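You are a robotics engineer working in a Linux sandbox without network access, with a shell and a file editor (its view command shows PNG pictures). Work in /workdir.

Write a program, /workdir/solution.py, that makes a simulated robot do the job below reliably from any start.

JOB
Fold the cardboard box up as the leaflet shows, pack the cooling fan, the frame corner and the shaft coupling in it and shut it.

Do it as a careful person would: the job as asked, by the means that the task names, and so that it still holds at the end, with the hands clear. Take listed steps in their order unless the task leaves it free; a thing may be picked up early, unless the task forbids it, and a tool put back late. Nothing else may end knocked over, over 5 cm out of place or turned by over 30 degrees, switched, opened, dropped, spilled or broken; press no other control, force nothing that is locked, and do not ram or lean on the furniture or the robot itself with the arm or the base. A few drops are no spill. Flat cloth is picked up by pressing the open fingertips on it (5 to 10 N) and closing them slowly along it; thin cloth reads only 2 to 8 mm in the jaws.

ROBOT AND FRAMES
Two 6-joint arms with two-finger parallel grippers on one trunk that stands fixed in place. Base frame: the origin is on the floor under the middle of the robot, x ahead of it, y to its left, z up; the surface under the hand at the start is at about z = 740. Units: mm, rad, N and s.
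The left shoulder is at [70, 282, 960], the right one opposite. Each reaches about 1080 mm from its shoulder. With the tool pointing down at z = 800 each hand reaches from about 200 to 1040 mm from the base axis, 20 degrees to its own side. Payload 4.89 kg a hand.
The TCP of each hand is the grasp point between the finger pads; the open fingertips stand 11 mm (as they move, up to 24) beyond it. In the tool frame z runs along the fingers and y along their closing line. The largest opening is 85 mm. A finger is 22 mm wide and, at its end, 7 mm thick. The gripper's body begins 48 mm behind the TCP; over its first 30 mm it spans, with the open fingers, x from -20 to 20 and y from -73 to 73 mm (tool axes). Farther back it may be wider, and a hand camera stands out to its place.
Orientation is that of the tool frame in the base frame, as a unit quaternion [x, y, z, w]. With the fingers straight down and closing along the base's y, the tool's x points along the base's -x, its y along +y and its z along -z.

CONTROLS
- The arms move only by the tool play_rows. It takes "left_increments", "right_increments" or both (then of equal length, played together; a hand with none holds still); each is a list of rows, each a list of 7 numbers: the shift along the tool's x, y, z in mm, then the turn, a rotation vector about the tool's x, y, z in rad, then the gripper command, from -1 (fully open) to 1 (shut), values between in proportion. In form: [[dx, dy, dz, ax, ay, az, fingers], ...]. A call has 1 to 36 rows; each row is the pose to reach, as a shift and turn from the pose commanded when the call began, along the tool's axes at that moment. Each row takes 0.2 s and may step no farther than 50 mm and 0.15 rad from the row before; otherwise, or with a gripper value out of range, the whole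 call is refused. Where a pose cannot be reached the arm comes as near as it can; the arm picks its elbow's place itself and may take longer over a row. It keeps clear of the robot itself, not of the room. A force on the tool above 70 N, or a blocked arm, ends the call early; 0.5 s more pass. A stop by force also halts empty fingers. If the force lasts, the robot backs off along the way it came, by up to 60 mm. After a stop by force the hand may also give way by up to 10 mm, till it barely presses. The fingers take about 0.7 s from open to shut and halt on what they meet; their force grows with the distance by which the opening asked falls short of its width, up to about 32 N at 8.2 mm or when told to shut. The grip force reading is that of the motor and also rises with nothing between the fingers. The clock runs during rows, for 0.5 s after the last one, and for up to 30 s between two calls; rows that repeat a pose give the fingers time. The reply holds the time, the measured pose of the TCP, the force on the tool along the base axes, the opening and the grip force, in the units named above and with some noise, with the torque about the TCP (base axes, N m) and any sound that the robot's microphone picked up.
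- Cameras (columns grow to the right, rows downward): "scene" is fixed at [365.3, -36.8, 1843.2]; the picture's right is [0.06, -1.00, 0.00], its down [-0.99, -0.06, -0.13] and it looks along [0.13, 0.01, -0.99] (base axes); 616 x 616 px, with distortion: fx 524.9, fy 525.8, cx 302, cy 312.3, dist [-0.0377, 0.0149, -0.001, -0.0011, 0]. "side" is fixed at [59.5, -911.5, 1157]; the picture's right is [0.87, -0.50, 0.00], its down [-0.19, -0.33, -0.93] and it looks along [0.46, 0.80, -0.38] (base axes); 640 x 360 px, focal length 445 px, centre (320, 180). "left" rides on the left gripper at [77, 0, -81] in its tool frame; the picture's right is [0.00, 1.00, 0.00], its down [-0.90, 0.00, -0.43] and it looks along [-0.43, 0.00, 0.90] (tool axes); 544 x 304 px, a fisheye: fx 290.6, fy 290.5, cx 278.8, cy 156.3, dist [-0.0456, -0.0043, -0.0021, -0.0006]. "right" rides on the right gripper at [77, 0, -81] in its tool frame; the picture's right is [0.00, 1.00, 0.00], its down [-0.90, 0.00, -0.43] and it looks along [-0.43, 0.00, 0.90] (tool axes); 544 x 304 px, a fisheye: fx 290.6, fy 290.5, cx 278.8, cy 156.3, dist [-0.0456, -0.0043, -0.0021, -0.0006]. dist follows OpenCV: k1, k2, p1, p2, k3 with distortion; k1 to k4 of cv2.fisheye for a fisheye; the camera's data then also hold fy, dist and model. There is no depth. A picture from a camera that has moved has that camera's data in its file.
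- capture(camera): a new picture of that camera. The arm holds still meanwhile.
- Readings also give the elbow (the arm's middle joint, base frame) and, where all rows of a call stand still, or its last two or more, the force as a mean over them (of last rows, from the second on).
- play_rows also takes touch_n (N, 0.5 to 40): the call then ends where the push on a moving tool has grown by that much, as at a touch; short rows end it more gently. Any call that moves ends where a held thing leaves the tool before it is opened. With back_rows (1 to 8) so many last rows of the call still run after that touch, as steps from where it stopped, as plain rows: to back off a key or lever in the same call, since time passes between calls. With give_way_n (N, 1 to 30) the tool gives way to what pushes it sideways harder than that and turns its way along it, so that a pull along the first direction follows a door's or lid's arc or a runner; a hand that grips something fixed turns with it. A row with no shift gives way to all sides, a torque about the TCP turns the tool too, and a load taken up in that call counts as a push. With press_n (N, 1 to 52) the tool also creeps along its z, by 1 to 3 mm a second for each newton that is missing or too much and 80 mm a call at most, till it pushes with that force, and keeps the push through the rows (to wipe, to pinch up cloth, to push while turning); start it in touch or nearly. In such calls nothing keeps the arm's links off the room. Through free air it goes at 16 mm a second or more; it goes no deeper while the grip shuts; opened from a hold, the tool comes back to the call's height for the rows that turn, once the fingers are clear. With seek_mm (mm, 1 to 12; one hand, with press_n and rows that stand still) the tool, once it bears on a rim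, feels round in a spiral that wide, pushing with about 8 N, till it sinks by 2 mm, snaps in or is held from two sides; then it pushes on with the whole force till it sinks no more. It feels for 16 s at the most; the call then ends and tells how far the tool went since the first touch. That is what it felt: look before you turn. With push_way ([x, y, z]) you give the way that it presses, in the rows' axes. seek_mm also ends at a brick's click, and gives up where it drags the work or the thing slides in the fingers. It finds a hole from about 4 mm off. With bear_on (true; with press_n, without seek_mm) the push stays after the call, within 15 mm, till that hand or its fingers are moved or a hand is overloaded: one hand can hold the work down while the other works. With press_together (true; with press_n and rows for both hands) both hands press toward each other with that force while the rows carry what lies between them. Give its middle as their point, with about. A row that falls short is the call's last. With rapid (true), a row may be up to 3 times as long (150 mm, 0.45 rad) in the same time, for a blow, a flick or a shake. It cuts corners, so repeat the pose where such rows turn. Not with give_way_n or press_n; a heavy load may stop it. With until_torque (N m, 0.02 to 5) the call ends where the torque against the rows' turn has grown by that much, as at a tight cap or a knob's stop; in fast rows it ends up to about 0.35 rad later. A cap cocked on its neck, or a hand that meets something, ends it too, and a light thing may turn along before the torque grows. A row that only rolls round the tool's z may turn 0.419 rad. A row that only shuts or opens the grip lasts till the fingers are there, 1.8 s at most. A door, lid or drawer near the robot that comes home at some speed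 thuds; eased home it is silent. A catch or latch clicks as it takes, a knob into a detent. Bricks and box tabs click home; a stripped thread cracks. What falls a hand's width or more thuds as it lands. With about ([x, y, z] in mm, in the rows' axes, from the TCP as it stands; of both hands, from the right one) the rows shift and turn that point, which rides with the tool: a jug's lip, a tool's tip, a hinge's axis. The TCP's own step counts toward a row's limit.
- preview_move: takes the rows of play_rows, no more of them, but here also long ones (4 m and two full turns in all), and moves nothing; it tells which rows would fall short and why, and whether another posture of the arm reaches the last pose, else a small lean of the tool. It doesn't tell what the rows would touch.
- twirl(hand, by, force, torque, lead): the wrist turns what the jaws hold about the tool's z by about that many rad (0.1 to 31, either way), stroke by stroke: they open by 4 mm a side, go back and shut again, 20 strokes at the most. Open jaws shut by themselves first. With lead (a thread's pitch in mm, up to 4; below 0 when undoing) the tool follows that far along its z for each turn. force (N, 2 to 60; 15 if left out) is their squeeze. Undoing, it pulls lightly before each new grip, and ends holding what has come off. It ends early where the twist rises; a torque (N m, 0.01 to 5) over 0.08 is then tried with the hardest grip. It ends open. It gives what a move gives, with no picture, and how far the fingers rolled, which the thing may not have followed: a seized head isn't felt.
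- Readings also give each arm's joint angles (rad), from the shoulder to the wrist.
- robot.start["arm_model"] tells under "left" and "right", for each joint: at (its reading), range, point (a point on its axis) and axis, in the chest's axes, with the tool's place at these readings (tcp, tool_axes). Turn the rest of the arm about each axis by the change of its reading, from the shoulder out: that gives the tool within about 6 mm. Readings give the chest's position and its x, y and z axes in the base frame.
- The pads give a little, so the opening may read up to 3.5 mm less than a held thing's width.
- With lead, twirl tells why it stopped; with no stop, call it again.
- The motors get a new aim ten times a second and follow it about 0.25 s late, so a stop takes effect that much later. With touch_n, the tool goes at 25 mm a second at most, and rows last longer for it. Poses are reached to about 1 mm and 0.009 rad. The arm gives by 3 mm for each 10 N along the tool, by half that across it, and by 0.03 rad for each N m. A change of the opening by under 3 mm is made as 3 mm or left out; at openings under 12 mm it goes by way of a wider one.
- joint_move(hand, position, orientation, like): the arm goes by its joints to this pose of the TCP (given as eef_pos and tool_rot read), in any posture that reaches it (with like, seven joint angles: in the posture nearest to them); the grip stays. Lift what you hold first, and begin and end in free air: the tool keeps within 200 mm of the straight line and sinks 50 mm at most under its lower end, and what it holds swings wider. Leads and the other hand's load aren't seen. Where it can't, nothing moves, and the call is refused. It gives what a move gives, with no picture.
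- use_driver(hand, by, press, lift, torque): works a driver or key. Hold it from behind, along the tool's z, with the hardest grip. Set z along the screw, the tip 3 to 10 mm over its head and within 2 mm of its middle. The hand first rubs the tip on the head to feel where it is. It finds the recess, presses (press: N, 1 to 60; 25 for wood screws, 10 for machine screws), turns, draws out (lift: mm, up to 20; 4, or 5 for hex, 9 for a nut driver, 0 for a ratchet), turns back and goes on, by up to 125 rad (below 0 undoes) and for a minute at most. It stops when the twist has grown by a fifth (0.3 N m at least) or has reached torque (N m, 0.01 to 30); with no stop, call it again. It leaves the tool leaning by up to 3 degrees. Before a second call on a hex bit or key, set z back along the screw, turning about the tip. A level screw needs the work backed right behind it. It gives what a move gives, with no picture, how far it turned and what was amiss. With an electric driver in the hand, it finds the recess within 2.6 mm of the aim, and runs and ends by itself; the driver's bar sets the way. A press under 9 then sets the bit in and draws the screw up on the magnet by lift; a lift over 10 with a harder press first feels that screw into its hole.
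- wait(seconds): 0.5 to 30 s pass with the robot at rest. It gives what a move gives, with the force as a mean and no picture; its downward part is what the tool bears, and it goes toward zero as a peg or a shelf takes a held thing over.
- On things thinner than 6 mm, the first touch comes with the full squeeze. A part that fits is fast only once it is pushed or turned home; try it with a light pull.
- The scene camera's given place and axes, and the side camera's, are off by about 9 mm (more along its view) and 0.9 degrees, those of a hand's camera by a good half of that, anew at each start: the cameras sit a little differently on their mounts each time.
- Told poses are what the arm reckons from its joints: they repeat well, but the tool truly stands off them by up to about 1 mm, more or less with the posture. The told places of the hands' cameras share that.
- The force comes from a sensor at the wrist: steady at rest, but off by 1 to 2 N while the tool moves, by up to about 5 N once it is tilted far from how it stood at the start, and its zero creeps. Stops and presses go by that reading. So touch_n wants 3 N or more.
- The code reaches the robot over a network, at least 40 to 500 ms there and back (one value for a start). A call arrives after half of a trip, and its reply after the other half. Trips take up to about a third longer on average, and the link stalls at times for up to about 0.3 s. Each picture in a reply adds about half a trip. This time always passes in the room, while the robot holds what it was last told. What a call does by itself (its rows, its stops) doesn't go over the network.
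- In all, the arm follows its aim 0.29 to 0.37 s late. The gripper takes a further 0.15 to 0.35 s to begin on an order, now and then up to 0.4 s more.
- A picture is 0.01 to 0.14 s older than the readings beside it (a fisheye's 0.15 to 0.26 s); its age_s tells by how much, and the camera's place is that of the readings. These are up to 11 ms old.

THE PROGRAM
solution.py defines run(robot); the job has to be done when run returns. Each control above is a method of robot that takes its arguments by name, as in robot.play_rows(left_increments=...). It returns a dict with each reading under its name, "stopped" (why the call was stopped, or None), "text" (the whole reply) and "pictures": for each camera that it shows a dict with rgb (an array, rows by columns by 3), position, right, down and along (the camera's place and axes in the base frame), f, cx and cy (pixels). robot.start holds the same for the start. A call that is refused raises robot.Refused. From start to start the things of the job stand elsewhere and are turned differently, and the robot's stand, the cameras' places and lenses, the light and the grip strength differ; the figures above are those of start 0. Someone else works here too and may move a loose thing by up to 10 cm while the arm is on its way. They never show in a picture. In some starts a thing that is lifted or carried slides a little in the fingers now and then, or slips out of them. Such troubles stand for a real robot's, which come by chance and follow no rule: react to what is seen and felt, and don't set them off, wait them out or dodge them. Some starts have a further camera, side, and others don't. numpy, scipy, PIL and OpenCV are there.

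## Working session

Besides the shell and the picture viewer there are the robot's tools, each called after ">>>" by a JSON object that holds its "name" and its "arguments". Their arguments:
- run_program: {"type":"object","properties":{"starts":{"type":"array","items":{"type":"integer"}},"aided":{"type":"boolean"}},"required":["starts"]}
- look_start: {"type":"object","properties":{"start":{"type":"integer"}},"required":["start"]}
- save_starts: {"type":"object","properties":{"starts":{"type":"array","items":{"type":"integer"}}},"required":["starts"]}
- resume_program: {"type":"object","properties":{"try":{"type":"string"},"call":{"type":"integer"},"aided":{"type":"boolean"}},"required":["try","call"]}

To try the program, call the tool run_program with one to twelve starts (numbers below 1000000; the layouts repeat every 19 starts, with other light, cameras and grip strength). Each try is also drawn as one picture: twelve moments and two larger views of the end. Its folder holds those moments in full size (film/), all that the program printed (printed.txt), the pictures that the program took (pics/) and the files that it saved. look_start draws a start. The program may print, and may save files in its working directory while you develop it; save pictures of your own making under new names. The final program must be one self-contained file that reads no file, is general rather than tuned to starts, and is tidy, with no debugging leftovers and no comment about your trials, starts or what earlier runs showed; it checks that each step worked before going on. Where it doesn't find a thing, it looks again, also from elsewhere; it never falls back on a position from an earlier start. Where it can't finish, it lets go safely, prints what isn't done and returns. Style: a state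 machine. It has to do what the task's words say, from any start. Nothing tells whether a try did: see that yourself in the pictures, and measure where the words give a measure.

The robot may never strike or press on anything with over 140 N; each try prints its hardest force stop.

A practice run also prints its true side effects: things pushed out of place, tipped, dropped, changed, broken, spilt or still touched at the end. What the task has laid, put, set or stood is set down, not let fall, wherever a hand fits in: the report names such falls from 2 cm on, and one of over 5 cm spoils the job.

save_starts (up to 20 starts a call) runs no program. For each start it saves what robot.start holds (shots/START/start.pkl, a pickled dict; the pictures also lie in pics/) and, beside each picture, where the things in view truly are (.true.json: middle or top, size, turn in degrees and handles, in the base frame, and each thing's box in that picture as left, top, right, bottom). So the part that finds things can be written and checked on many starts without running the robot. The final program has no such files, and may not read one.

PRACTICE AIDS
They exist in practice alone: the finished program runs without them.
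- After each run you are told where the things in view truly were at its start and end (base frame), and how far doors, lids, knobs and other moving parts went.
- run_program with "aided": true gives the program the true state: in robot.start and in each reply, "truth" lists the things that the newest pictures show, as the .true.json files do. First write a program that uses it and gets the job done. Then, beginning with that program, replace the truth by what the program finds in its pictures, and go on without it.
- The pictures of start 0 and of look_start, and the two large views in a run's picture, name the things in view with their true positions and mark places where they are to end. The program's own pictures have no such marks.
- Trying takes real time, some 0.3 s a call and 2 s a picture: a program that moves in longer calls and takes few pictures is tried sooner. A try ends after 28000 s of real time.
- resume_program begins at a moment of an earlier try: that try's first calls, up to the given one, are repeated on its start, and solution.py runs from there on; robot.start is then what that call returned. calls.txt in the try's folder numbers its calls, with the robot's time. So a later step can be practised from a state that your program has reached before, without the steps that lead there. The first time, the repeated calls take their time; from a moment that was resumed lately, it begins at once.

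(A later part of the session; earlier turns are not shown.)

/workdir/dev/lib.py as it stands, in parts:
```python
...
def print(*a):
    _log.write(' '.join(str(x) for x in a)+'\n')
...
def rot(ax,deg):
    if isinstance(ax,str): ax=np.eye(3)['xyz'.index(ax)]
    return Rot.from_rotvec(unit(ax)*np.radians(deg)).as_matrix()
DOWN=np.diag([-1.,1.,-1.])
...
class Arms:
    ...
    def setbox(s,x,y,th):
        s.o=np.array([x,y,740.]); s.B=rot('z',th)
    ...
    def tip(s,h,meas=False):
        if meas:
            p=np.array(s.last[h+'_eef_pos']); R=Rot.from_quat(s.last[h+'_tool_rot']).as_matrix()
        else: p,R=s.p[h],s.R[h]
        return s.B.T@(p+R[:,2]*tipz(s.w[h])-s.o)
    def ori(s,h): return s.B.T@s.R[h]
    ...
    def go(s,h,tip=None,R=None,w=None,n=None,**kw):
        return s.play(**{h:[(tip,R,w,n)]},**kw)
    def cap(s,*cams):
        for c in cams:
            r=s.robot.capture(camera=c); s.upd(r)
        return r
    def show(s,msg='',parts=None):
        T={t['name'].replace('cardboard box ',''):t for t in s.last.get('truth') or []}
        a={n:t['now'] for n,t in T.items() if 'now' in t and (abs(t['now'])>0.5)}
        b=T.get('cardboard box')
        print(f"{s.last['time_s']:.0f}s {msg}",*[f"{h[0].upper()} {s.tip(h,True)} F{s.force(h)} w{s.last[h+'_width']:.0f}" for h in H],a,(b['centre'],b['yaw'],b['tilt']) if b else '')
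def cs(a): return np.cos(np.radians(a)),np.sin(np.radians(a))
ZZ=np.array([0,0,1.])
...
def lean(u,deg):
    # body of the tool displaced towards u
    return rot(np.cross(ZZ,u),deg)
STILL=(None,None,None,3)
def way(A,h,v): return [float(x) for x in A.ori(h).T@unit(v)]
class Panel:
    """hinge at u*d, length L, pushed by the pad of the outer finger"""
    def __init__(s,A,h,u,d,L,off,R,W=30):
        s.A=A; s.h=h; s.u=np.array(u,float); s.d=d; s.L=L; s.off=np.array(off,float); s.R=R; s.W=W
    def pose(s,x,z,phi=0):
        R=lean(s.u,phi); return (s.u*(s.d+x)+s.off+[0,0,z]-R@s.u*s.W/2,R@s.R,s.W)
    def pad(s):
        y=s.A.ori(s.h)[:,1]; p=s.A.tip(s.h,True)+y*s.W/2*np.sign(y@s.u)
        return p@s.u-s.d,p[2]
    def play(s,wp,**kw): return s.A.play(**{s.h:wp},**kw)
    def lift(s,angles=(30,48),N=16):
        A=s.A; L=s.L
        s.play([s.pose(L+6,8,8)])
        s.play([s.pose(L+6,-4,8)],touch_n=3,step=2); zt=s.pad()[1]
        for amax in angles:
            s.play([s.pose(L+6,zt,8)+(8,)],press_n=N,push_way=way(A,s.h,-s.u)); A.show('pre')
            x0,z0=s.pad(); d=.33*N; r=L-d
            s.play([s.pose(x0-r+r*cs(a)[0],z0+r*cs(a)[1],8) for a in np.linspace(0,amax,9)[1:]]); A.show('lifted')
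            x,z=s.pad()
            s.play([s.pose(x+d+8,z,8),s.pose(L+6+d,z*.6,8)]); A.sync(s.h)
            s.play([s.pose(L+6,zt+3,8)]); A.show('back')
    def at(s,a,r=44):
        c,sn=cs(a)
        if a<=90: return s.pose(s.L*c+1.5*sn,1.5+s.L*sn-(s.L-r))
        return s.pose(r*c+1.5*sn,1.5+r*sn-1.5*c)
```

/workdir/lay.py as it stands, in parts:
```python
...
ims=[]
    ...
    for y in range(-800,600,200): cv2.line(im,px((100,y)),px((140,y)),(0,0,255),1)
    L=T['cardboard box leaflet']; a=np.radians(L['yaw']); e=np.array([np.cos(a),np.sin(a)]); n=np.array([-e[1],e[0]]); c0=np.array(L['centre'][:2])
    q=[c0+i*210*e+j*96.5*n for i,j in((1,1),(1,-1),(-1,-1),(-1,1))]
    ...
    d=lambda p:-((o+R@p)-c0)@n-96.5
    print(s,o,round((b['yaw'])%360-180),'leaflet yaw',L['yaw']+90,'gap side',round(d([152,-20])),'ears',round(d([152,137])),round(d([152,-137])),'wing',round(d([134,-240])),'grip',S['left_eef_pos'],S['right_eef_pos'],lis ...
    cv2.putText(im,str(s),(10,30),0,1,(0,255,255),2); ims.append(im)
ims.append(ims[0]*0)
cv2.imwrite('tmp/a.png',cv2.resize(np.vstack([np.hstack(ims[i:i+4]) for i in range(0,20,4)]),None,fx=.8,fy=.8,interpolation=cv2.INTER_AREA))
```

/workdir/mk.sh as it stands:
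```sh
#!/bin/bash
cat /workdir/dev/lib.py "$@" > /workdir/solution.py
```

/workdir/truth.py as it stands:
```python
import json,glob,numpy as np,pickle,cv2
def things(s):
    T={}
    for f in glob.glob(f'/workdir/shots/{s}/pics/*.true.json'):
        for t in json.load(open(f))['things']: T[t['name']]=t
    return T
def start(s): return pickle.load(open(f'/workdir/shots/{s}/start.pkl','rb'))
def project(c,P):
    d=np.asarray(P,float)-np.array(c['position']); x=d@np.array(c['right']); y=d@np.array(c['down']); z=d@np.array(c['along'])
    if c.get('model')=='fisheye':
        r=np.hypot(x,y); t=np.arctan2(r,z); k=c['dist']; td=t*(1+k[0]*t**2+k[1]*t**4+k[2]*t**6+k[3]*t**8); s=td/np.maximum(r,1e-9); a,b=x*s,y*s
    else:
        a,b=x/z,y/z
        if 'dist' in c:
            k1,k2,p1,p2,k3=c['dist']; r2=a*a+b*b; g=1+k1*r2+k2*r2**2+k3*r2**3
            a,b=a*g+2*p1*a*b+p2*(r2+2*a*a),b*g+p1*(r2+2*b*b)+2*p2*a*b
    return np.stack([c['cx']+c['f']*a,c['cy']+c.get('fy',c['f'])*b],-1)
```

```bash
cd /workdir; python3 - <<'E'
s=open('lay.py').read()
s=s.replace("    L=T['cardboard box leaflet'];","    cv2.putText(im,str(s),(10,30),0,1,(0,255,255),2); ims.append(im)\n    cv2.line(im,px((272,600)),px((272,-900)),(255,0,0),1)\n    if 'cardboard box leaflet' not in T: continue\n    L=T['cardboard box leaflet'];")
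s=s.replace("list(S['pictures']))\n    cv2.putText(im,str(s),(10,30),0,1,(0,255,255),2); ims.append(im)","'foot x at y=-100,-300',[round(c0[0]-96.5/n[0]-(y-c0[1])*n[1]/n[0]) for y in(-100,-300)])")
open('lay.py','w').write(s)
E
python3 lay.py
```

```text
0 [ 424. -193.] -1 leaflet yaw -4.0 gap side 144 ears 153 138 wing 151 grip [679.8, 332.6, 985.0] [620.1, -209.7, 1068.0] foot x at y=-100,-300 [728, 714]
1 [ 445. -116.] 20 leaflet yaw 16.0 gap side 82 ears 93 73 wing 84 grip [581.5, 290.1, 1069.4] [633.1, -275.8, 996.2] foot x at y=-100,-300 [685, 742]
2 [ 429. -149.] 26 leaflet yaw -12.0 gap side 160 ears 256 88 wing 38 grip [549.2, 232.5, 1061.4] [698.0, -240.9, 975.8] foot x at y=-100,-300 [738, 695]
3 [ 506. -252.] 22 leaflet yaw 6.0 gap side 54 ears 97 21 wing 10 grip [615.2, 212.7, 994.7] [569.9, -258.3, 1065.8] foot x at y=-100,-300 [696, 717]
4 [ 482. -260.] -20 leaflet yaw -11.0 gap side 149 ears 124 167 wing 201 grip [707.0, 370.1, 977.3] [581.2, -246.4, 1023.5] foot x at y=-100,-300 [814, 776]
5 [ 472. -186.] -6 leaflet yaw -13.0 gap side 98 ears 117 84 wing 89 grip [558.9, 282.1, 1034.5] [602.5, -308.0, 1018.2] foot x at y=-100,-300 [750, 704]
6 [456. -87.] -30 leaflet yaw -6.0 gap side 119 ears 55 167 wing 225 grip [563.7, 465.3, 1055.8] [551.4, -97.5, 1057.9] foot x at y=-100,-300 [706, 685]
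7 [ 423. -250.] -25 leaflet yaw 2.0 gap side 98 ears 27 151 wing 214 grip [644.8, 280.6, 1046.3] [586.4, -278.6, 995.6] foot x at y=-100,-300 [642, 649]
8 [ 431. -305.] 35 leaflet yaw -2.0 gap side 135 ears 229 64 wing 17 grip [554.2, 88.1, 1058.8] [634.0, -469.5, 991.5] foot x at y=-100,-300 [707, 700]
9 [420. -55.] 1 leaflet yaw 1.0 gap side 37 ears 37 37 wing 55 grip [490.2, 336.9, 1074.5] [560.4, -19.7, 1039.1] foot x at y=-100,-300 [609, 613]
11 [ 382. -161.] 10 leaflet yaw 3.0 gap side 105 ears 124 90 wing 96 grip [597.4, 281.2, 1080.2] [679.6, -319.8, 975.1] foot x at y=-100,-300 [637, 648]
12 [397. -55.] -1 leaflet yaw -6.0 gap side 125 ears 138 115 wing 124 grip [571.2, 433.3, 1025.7] [627.8, -7.6, 981.0] foot x at y=-100,-300 [672, 651]
14 [480. -55.] 19 leaflet yaw -6.0 gap side 111 ears 177 62 wing 34 grip [515.5, 440.3, 985.7] [550.3, -105.4, 1057.7] foot x at y=-100,-300 [734, 713]
15 [428. -38.] 2 leaflet yaw -15.0 gap side 172 ears 218 138 wing 125 grip [500.7, 343.1, 1049.6] [543.1, -138.3, 1050.3] foot x at y=-100,-300 [746, 693]
16 [ 405. -161.] -16 leaflet yaw 7.0 gap side 79 ears 18 125 wing 182 grip [625.1, 354.5, 1017.3] [638.7, -190.7, 1081.3] foot x at y=-100,-300 [610, 635]
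17 [ 534. -306.] -3 leaflet yaw -2.0 gap side 35 ears 33 37 wing 57 grip [537.2, 159.7, 992.9] [540.8, -276.9, 1065.7] foot x at y=-100,-300 [728, 721]
18 [ 412. -149.] 8 leaflet yaw 1.0 gap side 19 ears 38 5 wing 10 grip [513.1, 225.6, 1007.3] [570.1, -258.2, 976.6] foot x at y=-100,-300 [584, 587]
```

View /workdir/tmp/a.png

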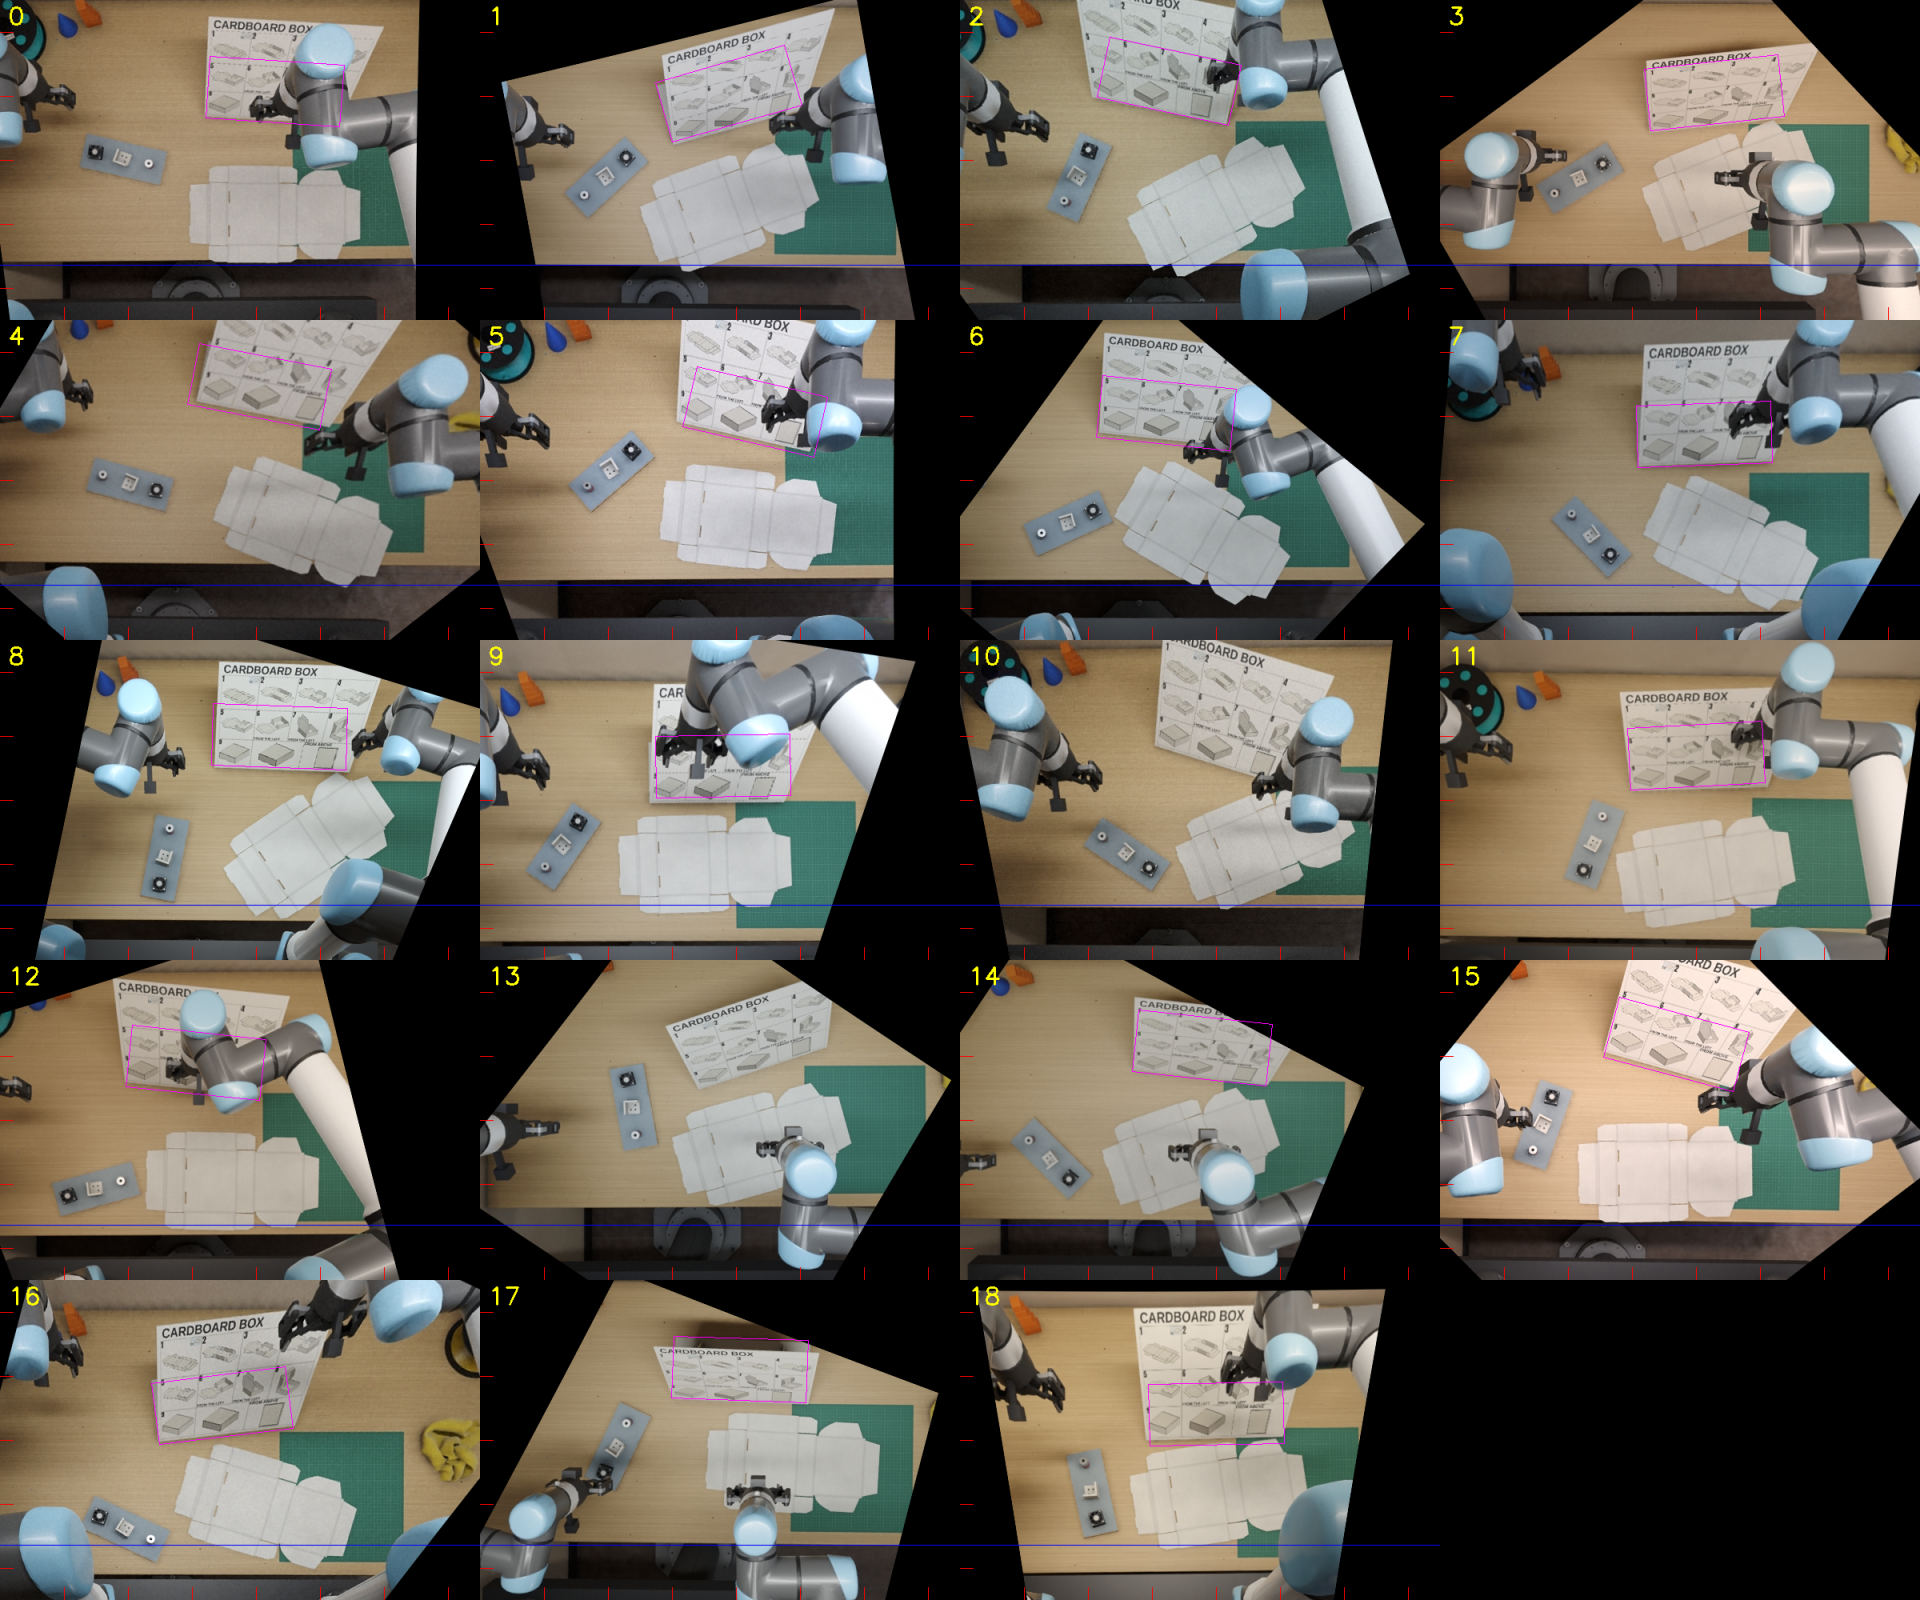

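```bash
cd /workdir; python3 - <<'E'
from truth import *
S=start(5)
import pprint
m=S['arm_model']
for h in m:
    print(h); pprint.pprint(m[h],width=200,compact=True)
print(S.keys())
E
cat geo.py | head -50
```

```text
left
{'at': [0.00768, 0.05376, 0.0, 1.79594, 1.8504, 1.57027, 0.00768],
 'axis': [[0.0, 0.0, -1.0], [0.0076, 1.0, 0.0], [0.0, 0.0, 0.0], [0.0076, 1.0, 0.0], [-0.0076, -1.0, 0.0], [1.0, -0.0076, 0.0006], [-0.0005, 0.0005, 1.0]],
 'point': [[60.0, 420.0, 0.0], [59.0, 282.0, 0.0], [59.0, 282.0, 0.0], [82.8, 412.8, 424.4], [459.6, 410.0, 316.4], [458.7, 283.0, 316.4], [558.7, 282.2, 216.5]],
 'range': [[-2.96706, 2.96706], [-1.65806, 1.95477], [0.0, 0.0], [0.03491, 2.86234], [-1.15192, 4.76475], [-2.96706, 2.96706], [-3.05433, 3.05433]],
 'slides': [False, False, False, False, False, False, False],
 'tcp': [558.8, 282.1, 74.4],
 'tool_axes': [[-1.0, -0.0002, -0.0005], [-0.0002, 1.0, -0.0005], [0.0005, -0.0005, -1.0]]}
right
{'at': [-0.04049, 0.15254, 0.0, 1.72875, 1.88024, 1.57097, -0.04154],
 'axis': [[0.0, 0.0, 1.0], [0.0405, 0.9992, 0.0], [0.0, 0.0, 0.0], [0.0405, 0.9992, 0.0], [-0.0405, -0.9992, 0.0], [-0.9992, 0.0405, 0.0011], [-0.0011, -0.0001, -1.0]],
 'point': [[60.0, -420.0, 0.0], [65.6, -282.1, 0.0], [65.6, -282.1, 0.0], [124.8, -415.6, 420.1], [497.7, -430.7, 300.3], [502.9, -303.8, 300.3], [602.7, -307.9, 200.2]],
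 'range': [[-2.96706, 2.96706], [-1.65806, 1.95477], [0.0, 0.0], [0.03491, 2.86234], [-1.15192, 4.76475], [-2.96706, 2.96706], [-3.05433, 3.05433]],
 'slides': [False, False, False, False, False, False, False],
 'tcp': [602.5, -307.9, 58.2],
 'tool_axes': [[-1.0, -0.0011, 0.0011], [-0.0011, 1.0, -0.0001], [-0.0011, -0.0001, -1.0]]}
dict_keys(['stopped', 'text', 'time_s', 'left_eef_pos', 'left_tool_rot', 'left_contact_force', 'left_wrist_torque', 'left_width', 'left_grip_force', 'left_joint angles', 'left_elbow', 'right_eef_pos', 'right_tool_rot', 'right_contact_force', 'right_wrist_torque', 'right_width', 'right_grip_force', 'right_joint angles', 'right_elbow', 'chest position', 'chest axes', 'pictures', 'arm_model'])
import json,glob,numpy as np,collections
acc=collections.defaultdict(list)
for s in range(19):
    T={}
    for f in glob.glob(f'shots/{s}/pics/*.true.json'):
        for t in json.load(open(f))['things']: T[t['name']]=t
    b=T['cardboard box']; c=np.array(b['centre'])
    # yaw from pivots
    th=np.radians(b['yaw']-180)
    ang=[]
    for n in('cardboard box lid flap','cardboard box lid','cardboard box inner wall','cardboard box wall top'):
        if n in T: ang.append(np.array(T[n]['centre'][:2]))
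    if len(ang)>=2:
        P=np.array(ang+[c[:2]]); u,sv,vt=np.linalg.svd(P-P.mean(0)); d=vt[0]*np.sign(vt[0][1]); th=np.arctan2(-d[0],d[1])
    R=np.array([[np.cos(th),-np.sin(th),0],[np.sin(th),np.cos(th),0],[0,0,1]])
    print(s,c,round(np.degrees(th),1),b['yaw'],[ (n,t['centre']) for n,t in T.items() if not n.startswith('cardboard') and n not in('cooling fan','frame corner','shaft coupling','spares board')][:9] if s<2 else '')
    for n,t in T.items():
        if n.startswith('cardboard box') and 'leaf' not in n:
            for k in('centre','pivot','top'):
                if k in t: acc[n,k].append(R.T@(np.array(t[k])-c))
            if 'handles' in t: acc[n,'handle'].append(R.T@(np.array(t['handles'][0])-c))
            if 'axis' in t: acc[n,'axis'].append(R.T@np.array(t['axis']))
for k in sorted(acc): print(k,len(acc[k]),np.round(np.mean(acc[k],0),1),np.round(np.std(acc[k],0),1))
```

```bash
cd /workdir; python3 - <<'E'
s=open('dev/lib.py').read()
i=s.index('class Panel')
s=s[:i]+'''
def truthbox(A):
    """box pose from the aid"""
    b=A.T['cardboard box']; c=np.array(b['centre'][:2]); th=(b['yaw'])%360-180
    return c[0],c[1],th
XX=np.array([1.,0,0]); YY=np.array([0,1.,0])
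CROSS={'left':rot('z',-90)@DOWN,'right':rot('z',90)@DOWN}
SIDE={'left':1,'right':-1}
def holdR(h,deg=35): return lean(YY*SIDE[h],deg)@DOWN
def press(A,h,n=45,rows=6):
    return A.go(h,None,n=rows,press_n=n,bear_on=True,push_way=way(A,h,-ZZ))
class Panel:
    """hinge at u*d, length L, pushed by the pad of the outer finger"""
    def __init__(s,A,h,name,u,d,L,off,R,W=30):
        s.A=A; s.h=h; s.u=np.array(u,float); s.d=d; s.L=L; s.off=np.array(off,float); s.R=R; s.W=W; s.name=name
    def pose(s,x,z,phi=0):
        R=lean(s.u,phi); return (s.u*(s.d+x)+s.off+[0,0,z]-R@s.u*s.W/2,R@s.R,s.W)
    def pad(s):
        y=s.A.ori(s.h)[:,1]; p=s.A.tip(s.h,True)+y*s.W/2*np.sign(y@s.u)
        return p@s.u-s.d,p[2]
    def play(s,wp,**kw): return s.A.play(**{s.h:wp},**kw)
    def crease(s,amax=32,N=16,R=None):
        A=s.A; L=s.L; R=R or L
        s.play([s.pose(L+7,40,8),s.pose(L+7,7,8)+(3,)])
        s.play([s.pose(L+7,-3,8)],touch_n=3,step=2); s.zt=zt=s.pad()[1]
        s.play([s.pose(L+4,zt,8),STILL],press_n=N,push_way=way(A,s.h,-s.u)); A.show('pre')
        x0,z0=s.pad(); d=.33*N; r=R-d
        s.edge=x0+d
        s.play([s.pose(x0-r+r*cs(a)[0],z0+r*cs(a)[1],8) for a in np.linspace(0,amax,7)[1:]]); A.show(f'lifted edge {s.edge:.1f}')
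        x,z=s.pad()
        s.play([s.pose(x+d+6,z,8),s.pose(L+8,z*.6,14),s.pose(L+8,zt+6,20),s.pose(L+8,zt+2.5,20),STILL]); A.show('back')
    def at(s,a,r):
        c,sn=cs(a)
        if a<=90:
            phi=np.interp(a,[30,90],[20,0])
            return s.pose((s.L-np.interp(a,[0,30,60,90],[3,3,6,0]))*c+1.5*sn,1.5+s.L*sn-np.interp(a,[10,30,60,90],[7,7,11,s.L-r]),phi)
        return s.pose(r*c+1.5*sn,1.5+r*sn-1.5*c)
    def fold(s,b,r=44):
        A=s.A
        s.play([s.pose(s.L-3,s.zt+2,20)+(2,)]+[s.at(a,r) for a in (15,22,30,40,50,60,70,80,90)]+[STILL]); A.show('at 90')
        s.play([s.at(a,r) for a in np.linspace(90,b,7)[1:]]+[STILL]); A.show(f'at {b}')
        s.play([s.at(a,r) for a in np.linspace(b,90,5)[1:]]+[s.pose(15,r+2),s.pose(15,90)]); A.show('off')
def ear(A,h,sx,sy,gap=25):
    W=58; z=32
    def pose(a,b,phi,z=z,w=W):
        R=lean(XX*sx,-phi)
        return (np.array([sx*(96.5-a),sy*(78.2+b),z])+R@XX*sx*(W/2+4),R@CROSS[h],w)
    arc=[(-20,38,16),(0,42,12),(20,37,6),(35,22,0),(42,0,0),(42,-20,0),(42,-38,0)]
    A.play(**{h:[pose(-44,22,20,85),pose(-44,22,20)+(3,)]+[pose(*p) for p in arc]+[STILL]},step=30); A.show('swept')
    A.play(**{h:[(None,None,gap,1),STILL]}); A.show('pinched')
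    A.play(**{h:[(None,None,W,4),pose(42,-15,0),pose(42,5,0),pose(40,20,0),pose(40,20,0,85)+(2,)]}); A.show('off')
'''
open('dev/lib.py','w').write(s)
E
cat > dev/e2.py <<'E'
def run(robot):
    A=Arms(robot); x,y,th=truthbox(A); A.setbox(x,y,th)
    goal={472:(460,-190,0),412:(355,-150,0),459:(440,-290,0)}[int(x)]
    A.play(left=[([0,330,230],DOWN,30)],right=[([0,0,230],DOWN,85),([0,0,20],DOWN,85),([0,0,8],DOWN,85,2)],step=40)
    A.go('right',None,n=5,press_n=15); A.show('pressed'); z=A.tip('right')[2]
    A.setbox(*goal)
    A.play(right=[([0,0,z],DOWN,85)],step=10,press_n=15); A.show('dragged')
    A.play(right=[([0,0,30],DOWN,85),([0,-30,60],holdR('right'),0)])
    A.cap('scene'); A.setbox(*truthbox(A))
    near=Panel(A,'left','right side',-XX,96.5,55.5,YY*20,CROSS['left'])
    far=Panel(A,'right','left side',XX,96.5,55.5,-YY*20,CROSS['right'])
    A.play(right=[([0,-50,30],holdR('right'),0),([0,-50,10],None,0,2)],left=[near.pose(62,110,8)],step=45)
    press(A,'right'); A.show('held')
    near.crease(); near.fold(165)
    A.play(left=[([-60,80,100],holdR('left',15)@rot('z',45),0),([0,50,90],holdR('left'),0),([0,50,10],None,0,3)],right=[([0,-50,40],None,0),([60,-80,100],holdR('right',20),30),far.pose(62,100,8)],step=40)
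    press(A,'left'); A.show('held')
    far.crease(); far.fold(165)
    A.cap('scene','side'); A.setbox(*truthbox(A))
    ear(A,'right',1,-1); ear(A,'right',-1,-1)
    A.cap('scene','side')
    A.play(right=[([-60,-80,100],holdR('right',15)@rot('z',-45),0),([0,-45,90],holdR('right'),0),([0,-45,10],None,0,3)],left=[([0,50,40],None,0),([-60,100,100],holdR('left',20),58),([-100,110,100],CROSS['left'],58)],step=40)
    press(A,'right'); A.show('held')
    ear(A,'left',-1,1); ear(A,'left',1,1)
    A.play(left=[([0,200,150],DOWN,30)])
    A.cap('scene','side','left'); A.show('end')
E
./mk.sh dev/e2.py
```

```text
(no output)
```

>>> {"name": "run_program", "arguments": {"starts": [5,18], "aided": true}}

```text
start 5: the program ran to its end; ended at 126 s after 47 calls; force stops 1, the hardest at 70 N; side effects: spares is still touched; picture: runs/011_start5/film.png
truly, at the start (base frame, mm): cardboard box middle [472.0, -186.0, 741.0], turned 174.0 degrees; cooling fan middle [669.0, 101.0, 758.0], turned -134.0 degrees; cardboard box inside top [472.0, -188.0, 743.0], turned 174.0 degrees; frame corner middle [613.0, 166.0, 762.0], turned -148.0 degrees; shaft coupling middle [558.0, 231.0, 763.0], turned -140.0 degrees; cardboard box left back ear middle [584.0, -307.0, 741.0], turned to 0.0 degrees (shut 90.0, open 0.0); cardboard box leaflet middle [812.0, -261.0, 873.0], turned -103.0 degrees; cardboard box left side middle [596.0, -200.0, 741.0], turned to 0.0 degrees (shut 90.0, open 0.0); cardboard box left lid wing middle [561.0, -414.0, 741.0], turned to 0.0 degrees (shut 90.0, open 0.0); cardboard box back wall middle [460.0, -294.0, 741.0], turned to -0.0 degrees (shut 90.0, open 0.0); spares board middle [613.0, 166.0, 744.0], turned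 -140.0 degrees; cardboard box lid middle [449.0, -398.0, 741.0], turned to 0.0 degrees (shut 90.0, open 0.0); cardboard box left front ear middle [608.0, -93.0, 741.0], turned to -0.0 degrees (shut 90.0, open 0.0); cardboard box lid flap middle [437.0, -497.0, 741.0], turned to 0.0 degrees (shut 90.0, open 0.0); cardboard box front wall middle [485.0, -77.0, 741.0], turned to -0.0 degrees (shut 90.0, open 0.0); cardboard box right back ear middle [337.0, -279.0, 741.0], turned to 0.0 degrees (shut 90.0, open 0.0)
truly, at the end (base frame, mm): cardboard box middle [468.0, -185.0, 741.0], turned 169.0 degrees; cooling fan middle [669.0, 101.0, 758.0], turned -134.0 degrees; cardboard box inside top [468.0, -187.0, 743.0], turned 169.0 degrees; frame corner middle [613.0, 166.0, 762.0], turned -148.0 degrees; shaft coupling middle [558.0, 231.0, 763.0], turned -140.0 degrees; cardboard box back wall middle [447.0, -293.0, 742.0], turned to 0.8 degrees (shut 90.0, open 0.0); cardboard box left back ear middle [544.0, -310.0, 769.0], turned to 3.5 degrees (shut 90.0, open 0.0); cardboard box left side middle [567.0, -205.0, 769.0], turned to 81.2 degrees (shut 90.0, open 0.0); cardboard box right back ear middle [347.0, -271.0, 768.0], turned to -3.6 degrees (shut 90.0, open 0.0); cardboard box right side middle [370.0, -166.0, 769.0], turned to 83.1 degrees (shut 90.0, open 0.0); cardboard box lid middle [426.0, -395.0, 742.0], turned to -0.9 degrees (shut 90.0, open 0.0); cardboard box inner wall middle [501.0, -18.0, 743.0], turned to 0.2 degrees (shut 90.0, open 0.0); cardboard box front wall middle [489.0, -78.0, 742.0], turned to 0.7 degrees (shut 90.0, open 0.0); cardboard box wall top middle [495.0, -48.0, 742.0], turned to 0.5 degrees (shut 90.0, open 0.0); cardboard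 box left lid wing middle [537.0, -420.0, 742.0], turned to 0.6 degrees (shut 90.0, open 0.0); cardboard box right front ear middle [387.0, -60.0, 768.0], turned to -7.0 degrees (shut 90.0, open 0.0)
truly, parts that move: cardboard box left back ear turns from 90 (shut) to 0 (open) degrees: 0 at the start, -58.7 to 4.3 on the way, 3.5 at the end; cardboard box left side turns from 90 (shut) to 0 (open) degrees: 0 at the start, 0 to 156.1 on the way, 81.2 at the end; cardboard box left lid wing turns from 90 (shut) to 0 (open) degrees: 0 at the start, 0 to 0.6 on the way, 0.6 at the end; cardboard box back wall turns from 90 (shut) to 0 (open) degrees: -0 at the start, -0 to 0.8 on the way, 0.8 at the end; cardboard box lid turns from 90 (shut) to 0 (open) degrees: 0 at the start, -0.9 to 0 on the way, -0.9 at the end; cardboard box left front ear turns from 90 (shut) to 0 (open) degrees: -0 at the start, -58.7 to 4.2 on the way, 4.2 at the end; cardboard box lid flap turns from 90 (shut) to 0 (open) degrees: 0 at the start, 0 to 0 on the way, 0 at the end; cardboard box front wall turns from 90 (shut) to 0 (open) degrees: -0 at the start, -0 to 0.9 on the way, 0.7 at the end

start 18: the program ran to its end; ended at 101 s after 47 calls; force stops 2, the hardest at 70 N; side effects: spares is still touched; picture: runs/011_start18/film.png
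truly, at the start (base frame, mm): cardboard box middle [412.0, -149.0, 741.0], turned -172.0 degrees; cooling fan middle [339.0, 156.0, 758.0], turned 108.0 degrees; cardboard box inside top [412.0, -151.0, 743.0], turned -172.0 degrees; frame corner middle [422.0, 173.0, 762.0], turned 94.0 degrees; shaft coupling middle [505.0, 190.0, 763.0], turned 102.0 degrees; cardboard box leaflet middle [682.0, -201.0, 873.0], turned -89.0 degrees; cardboard box left back ear middle [549.0, -238.0, 741.0], turned to 0.0 degrees (shut 90.0, open 0.0); cardboard box left lid wing middle [553.0, -348.0, 741.0], turned to 0.0 degrees (shut 90.0, open 0.0); cardboard box left side middle [535.0, -132.0, 741.0], turned to 0.0 degrees (shut 90.0, open 0.0); cardboard box back wall middle [427.0, -257.0, 741.0], turned to -0.0 degrees (shut 90.0, open 0.0); spares board middle [422.0, 173.0, 744.0], turned 102.0 degrees; cardboard box lid middle [441.0, -360.0, 741.0], turned to 0.0 degrees (shut 90.0, open 0.0); cardboard box lid flap middle [454.0, -459.0, 741.0], turned to 0.0 degrees (shut 90.0, open 0.0); cardboard box left front ear middle [520.0, -25.0, 741.0], turned to -0.0 degrees (shut 90.0, open 0.0); cardboard box right back ear middle [303.0, -272.0, 741.0], turned to 0.0 degrees (shut 90.0, open 0.0); cardboard box right lid wing middle [329.0, -379.0, 741.0], turned to 0.0 degrees (shut 90.0, open 0.0)
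truly, at the end (base frame, mm): cardboard box middle [373.0, -149.0, 742.0], turned -178.0 degrees; cooling fan middle [339.0, 156.0, 758.0], turned 108.0 degrees; cardboard box inside top [373.0, -151.0, 743.0], turned -178.0 degrees; frame corner middle [422.0, 173.0, 762.0], turned 94.0 degrees; shaft coupling middle [505.0, 190.0, 763.0], turned 102.0 degrees; cardboard box back wall middle [378.0, -258.0, 741.0], turned to 0.1 degrees (shut 90.0, open 0.0); cardboard box left back ear middle [480.0, -252.0, 768.0], turned to 3.9 degrees (shut 90.0, open 0.0); cardboard box left side middle [478.0, -145.0, 768.0], turned to 72.4 degrees (shut 90.0, open 0.0); cardboard box right back ear middle [254.0, -262.0, 742.0], turned to 0.8 degrees (shut 90.0, open 0.0); cardboard box right side middle [249.0, -154.0, 742.0], turned to 0.4 degrees (shut 90.0, open 0.0); cardboard box lid middle [382.0, -362.0, 742.0], turned to -0.0 degrees (shut 90.0, open 0.0); cardboard box front wall middle [369.0, -40.0, 742.0], turned to -0.0 degrees (shut 90.0, open 0.0); cardboard box inner wall middle [366.0, 21.0, 742.0], turned to 0.0 degrees (shut 90.0, open 0.0); cardboard box wall top middle [367.0, -9.0, 742.0], turned to 1.1 degrees (shut 90.0, open 0.0); cardboard box right lid wing middle [269.0, -370.0, 742.0], turned to 0.2 degrees (shut 90.0, open 0.0); cardboard box left lid wing middle [495.0, -361.0, 742.0], turned to 0.2 degrees (shut 90.0, open 0.0)
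truly, parts that move: cardboard box left back ear turns from 90 (shut) to 0 (open) degrees: 0 at the start, -51.3 to 4.1 on the way, 3.9 at the end; cardboard box left lid wing turns from 90 (shut) to 0 (open) degrees: 0 at the start, 0 to 0.2 on the way, 0.2 at the end; cardboard box left side turns from 90 (shut) to 0 (open) degrees: 0 at the start, 0 to 154 on the way, 72.4 at the end; cardboard box back wall turns from 90 (shut) to 0 (open) degrees: -0 at the start, -0 to 0.2 on the way, 0.1 at the end; cardboard box lid turns from 90 (shut) to 0 (open) degrees: 0 at the start, -0.1 to 0 on the way, -0 at the end; cardboard box lid flap turns from 90 (shut) to 0 (open) degrees: 0 at the start, 0 to 0 on the way, 0 at the end; cardboard box left front ear turns from 90 (shut) to 0 (open) degrees: -0 at the start, -51.4 to -0 on the way, -14.7 at the end; cardboard box right back ear turns from 90 (shut) to 0 (open) degrees: 0 at the start, 0 to 0.8 on the way, 0.8 at the end
```

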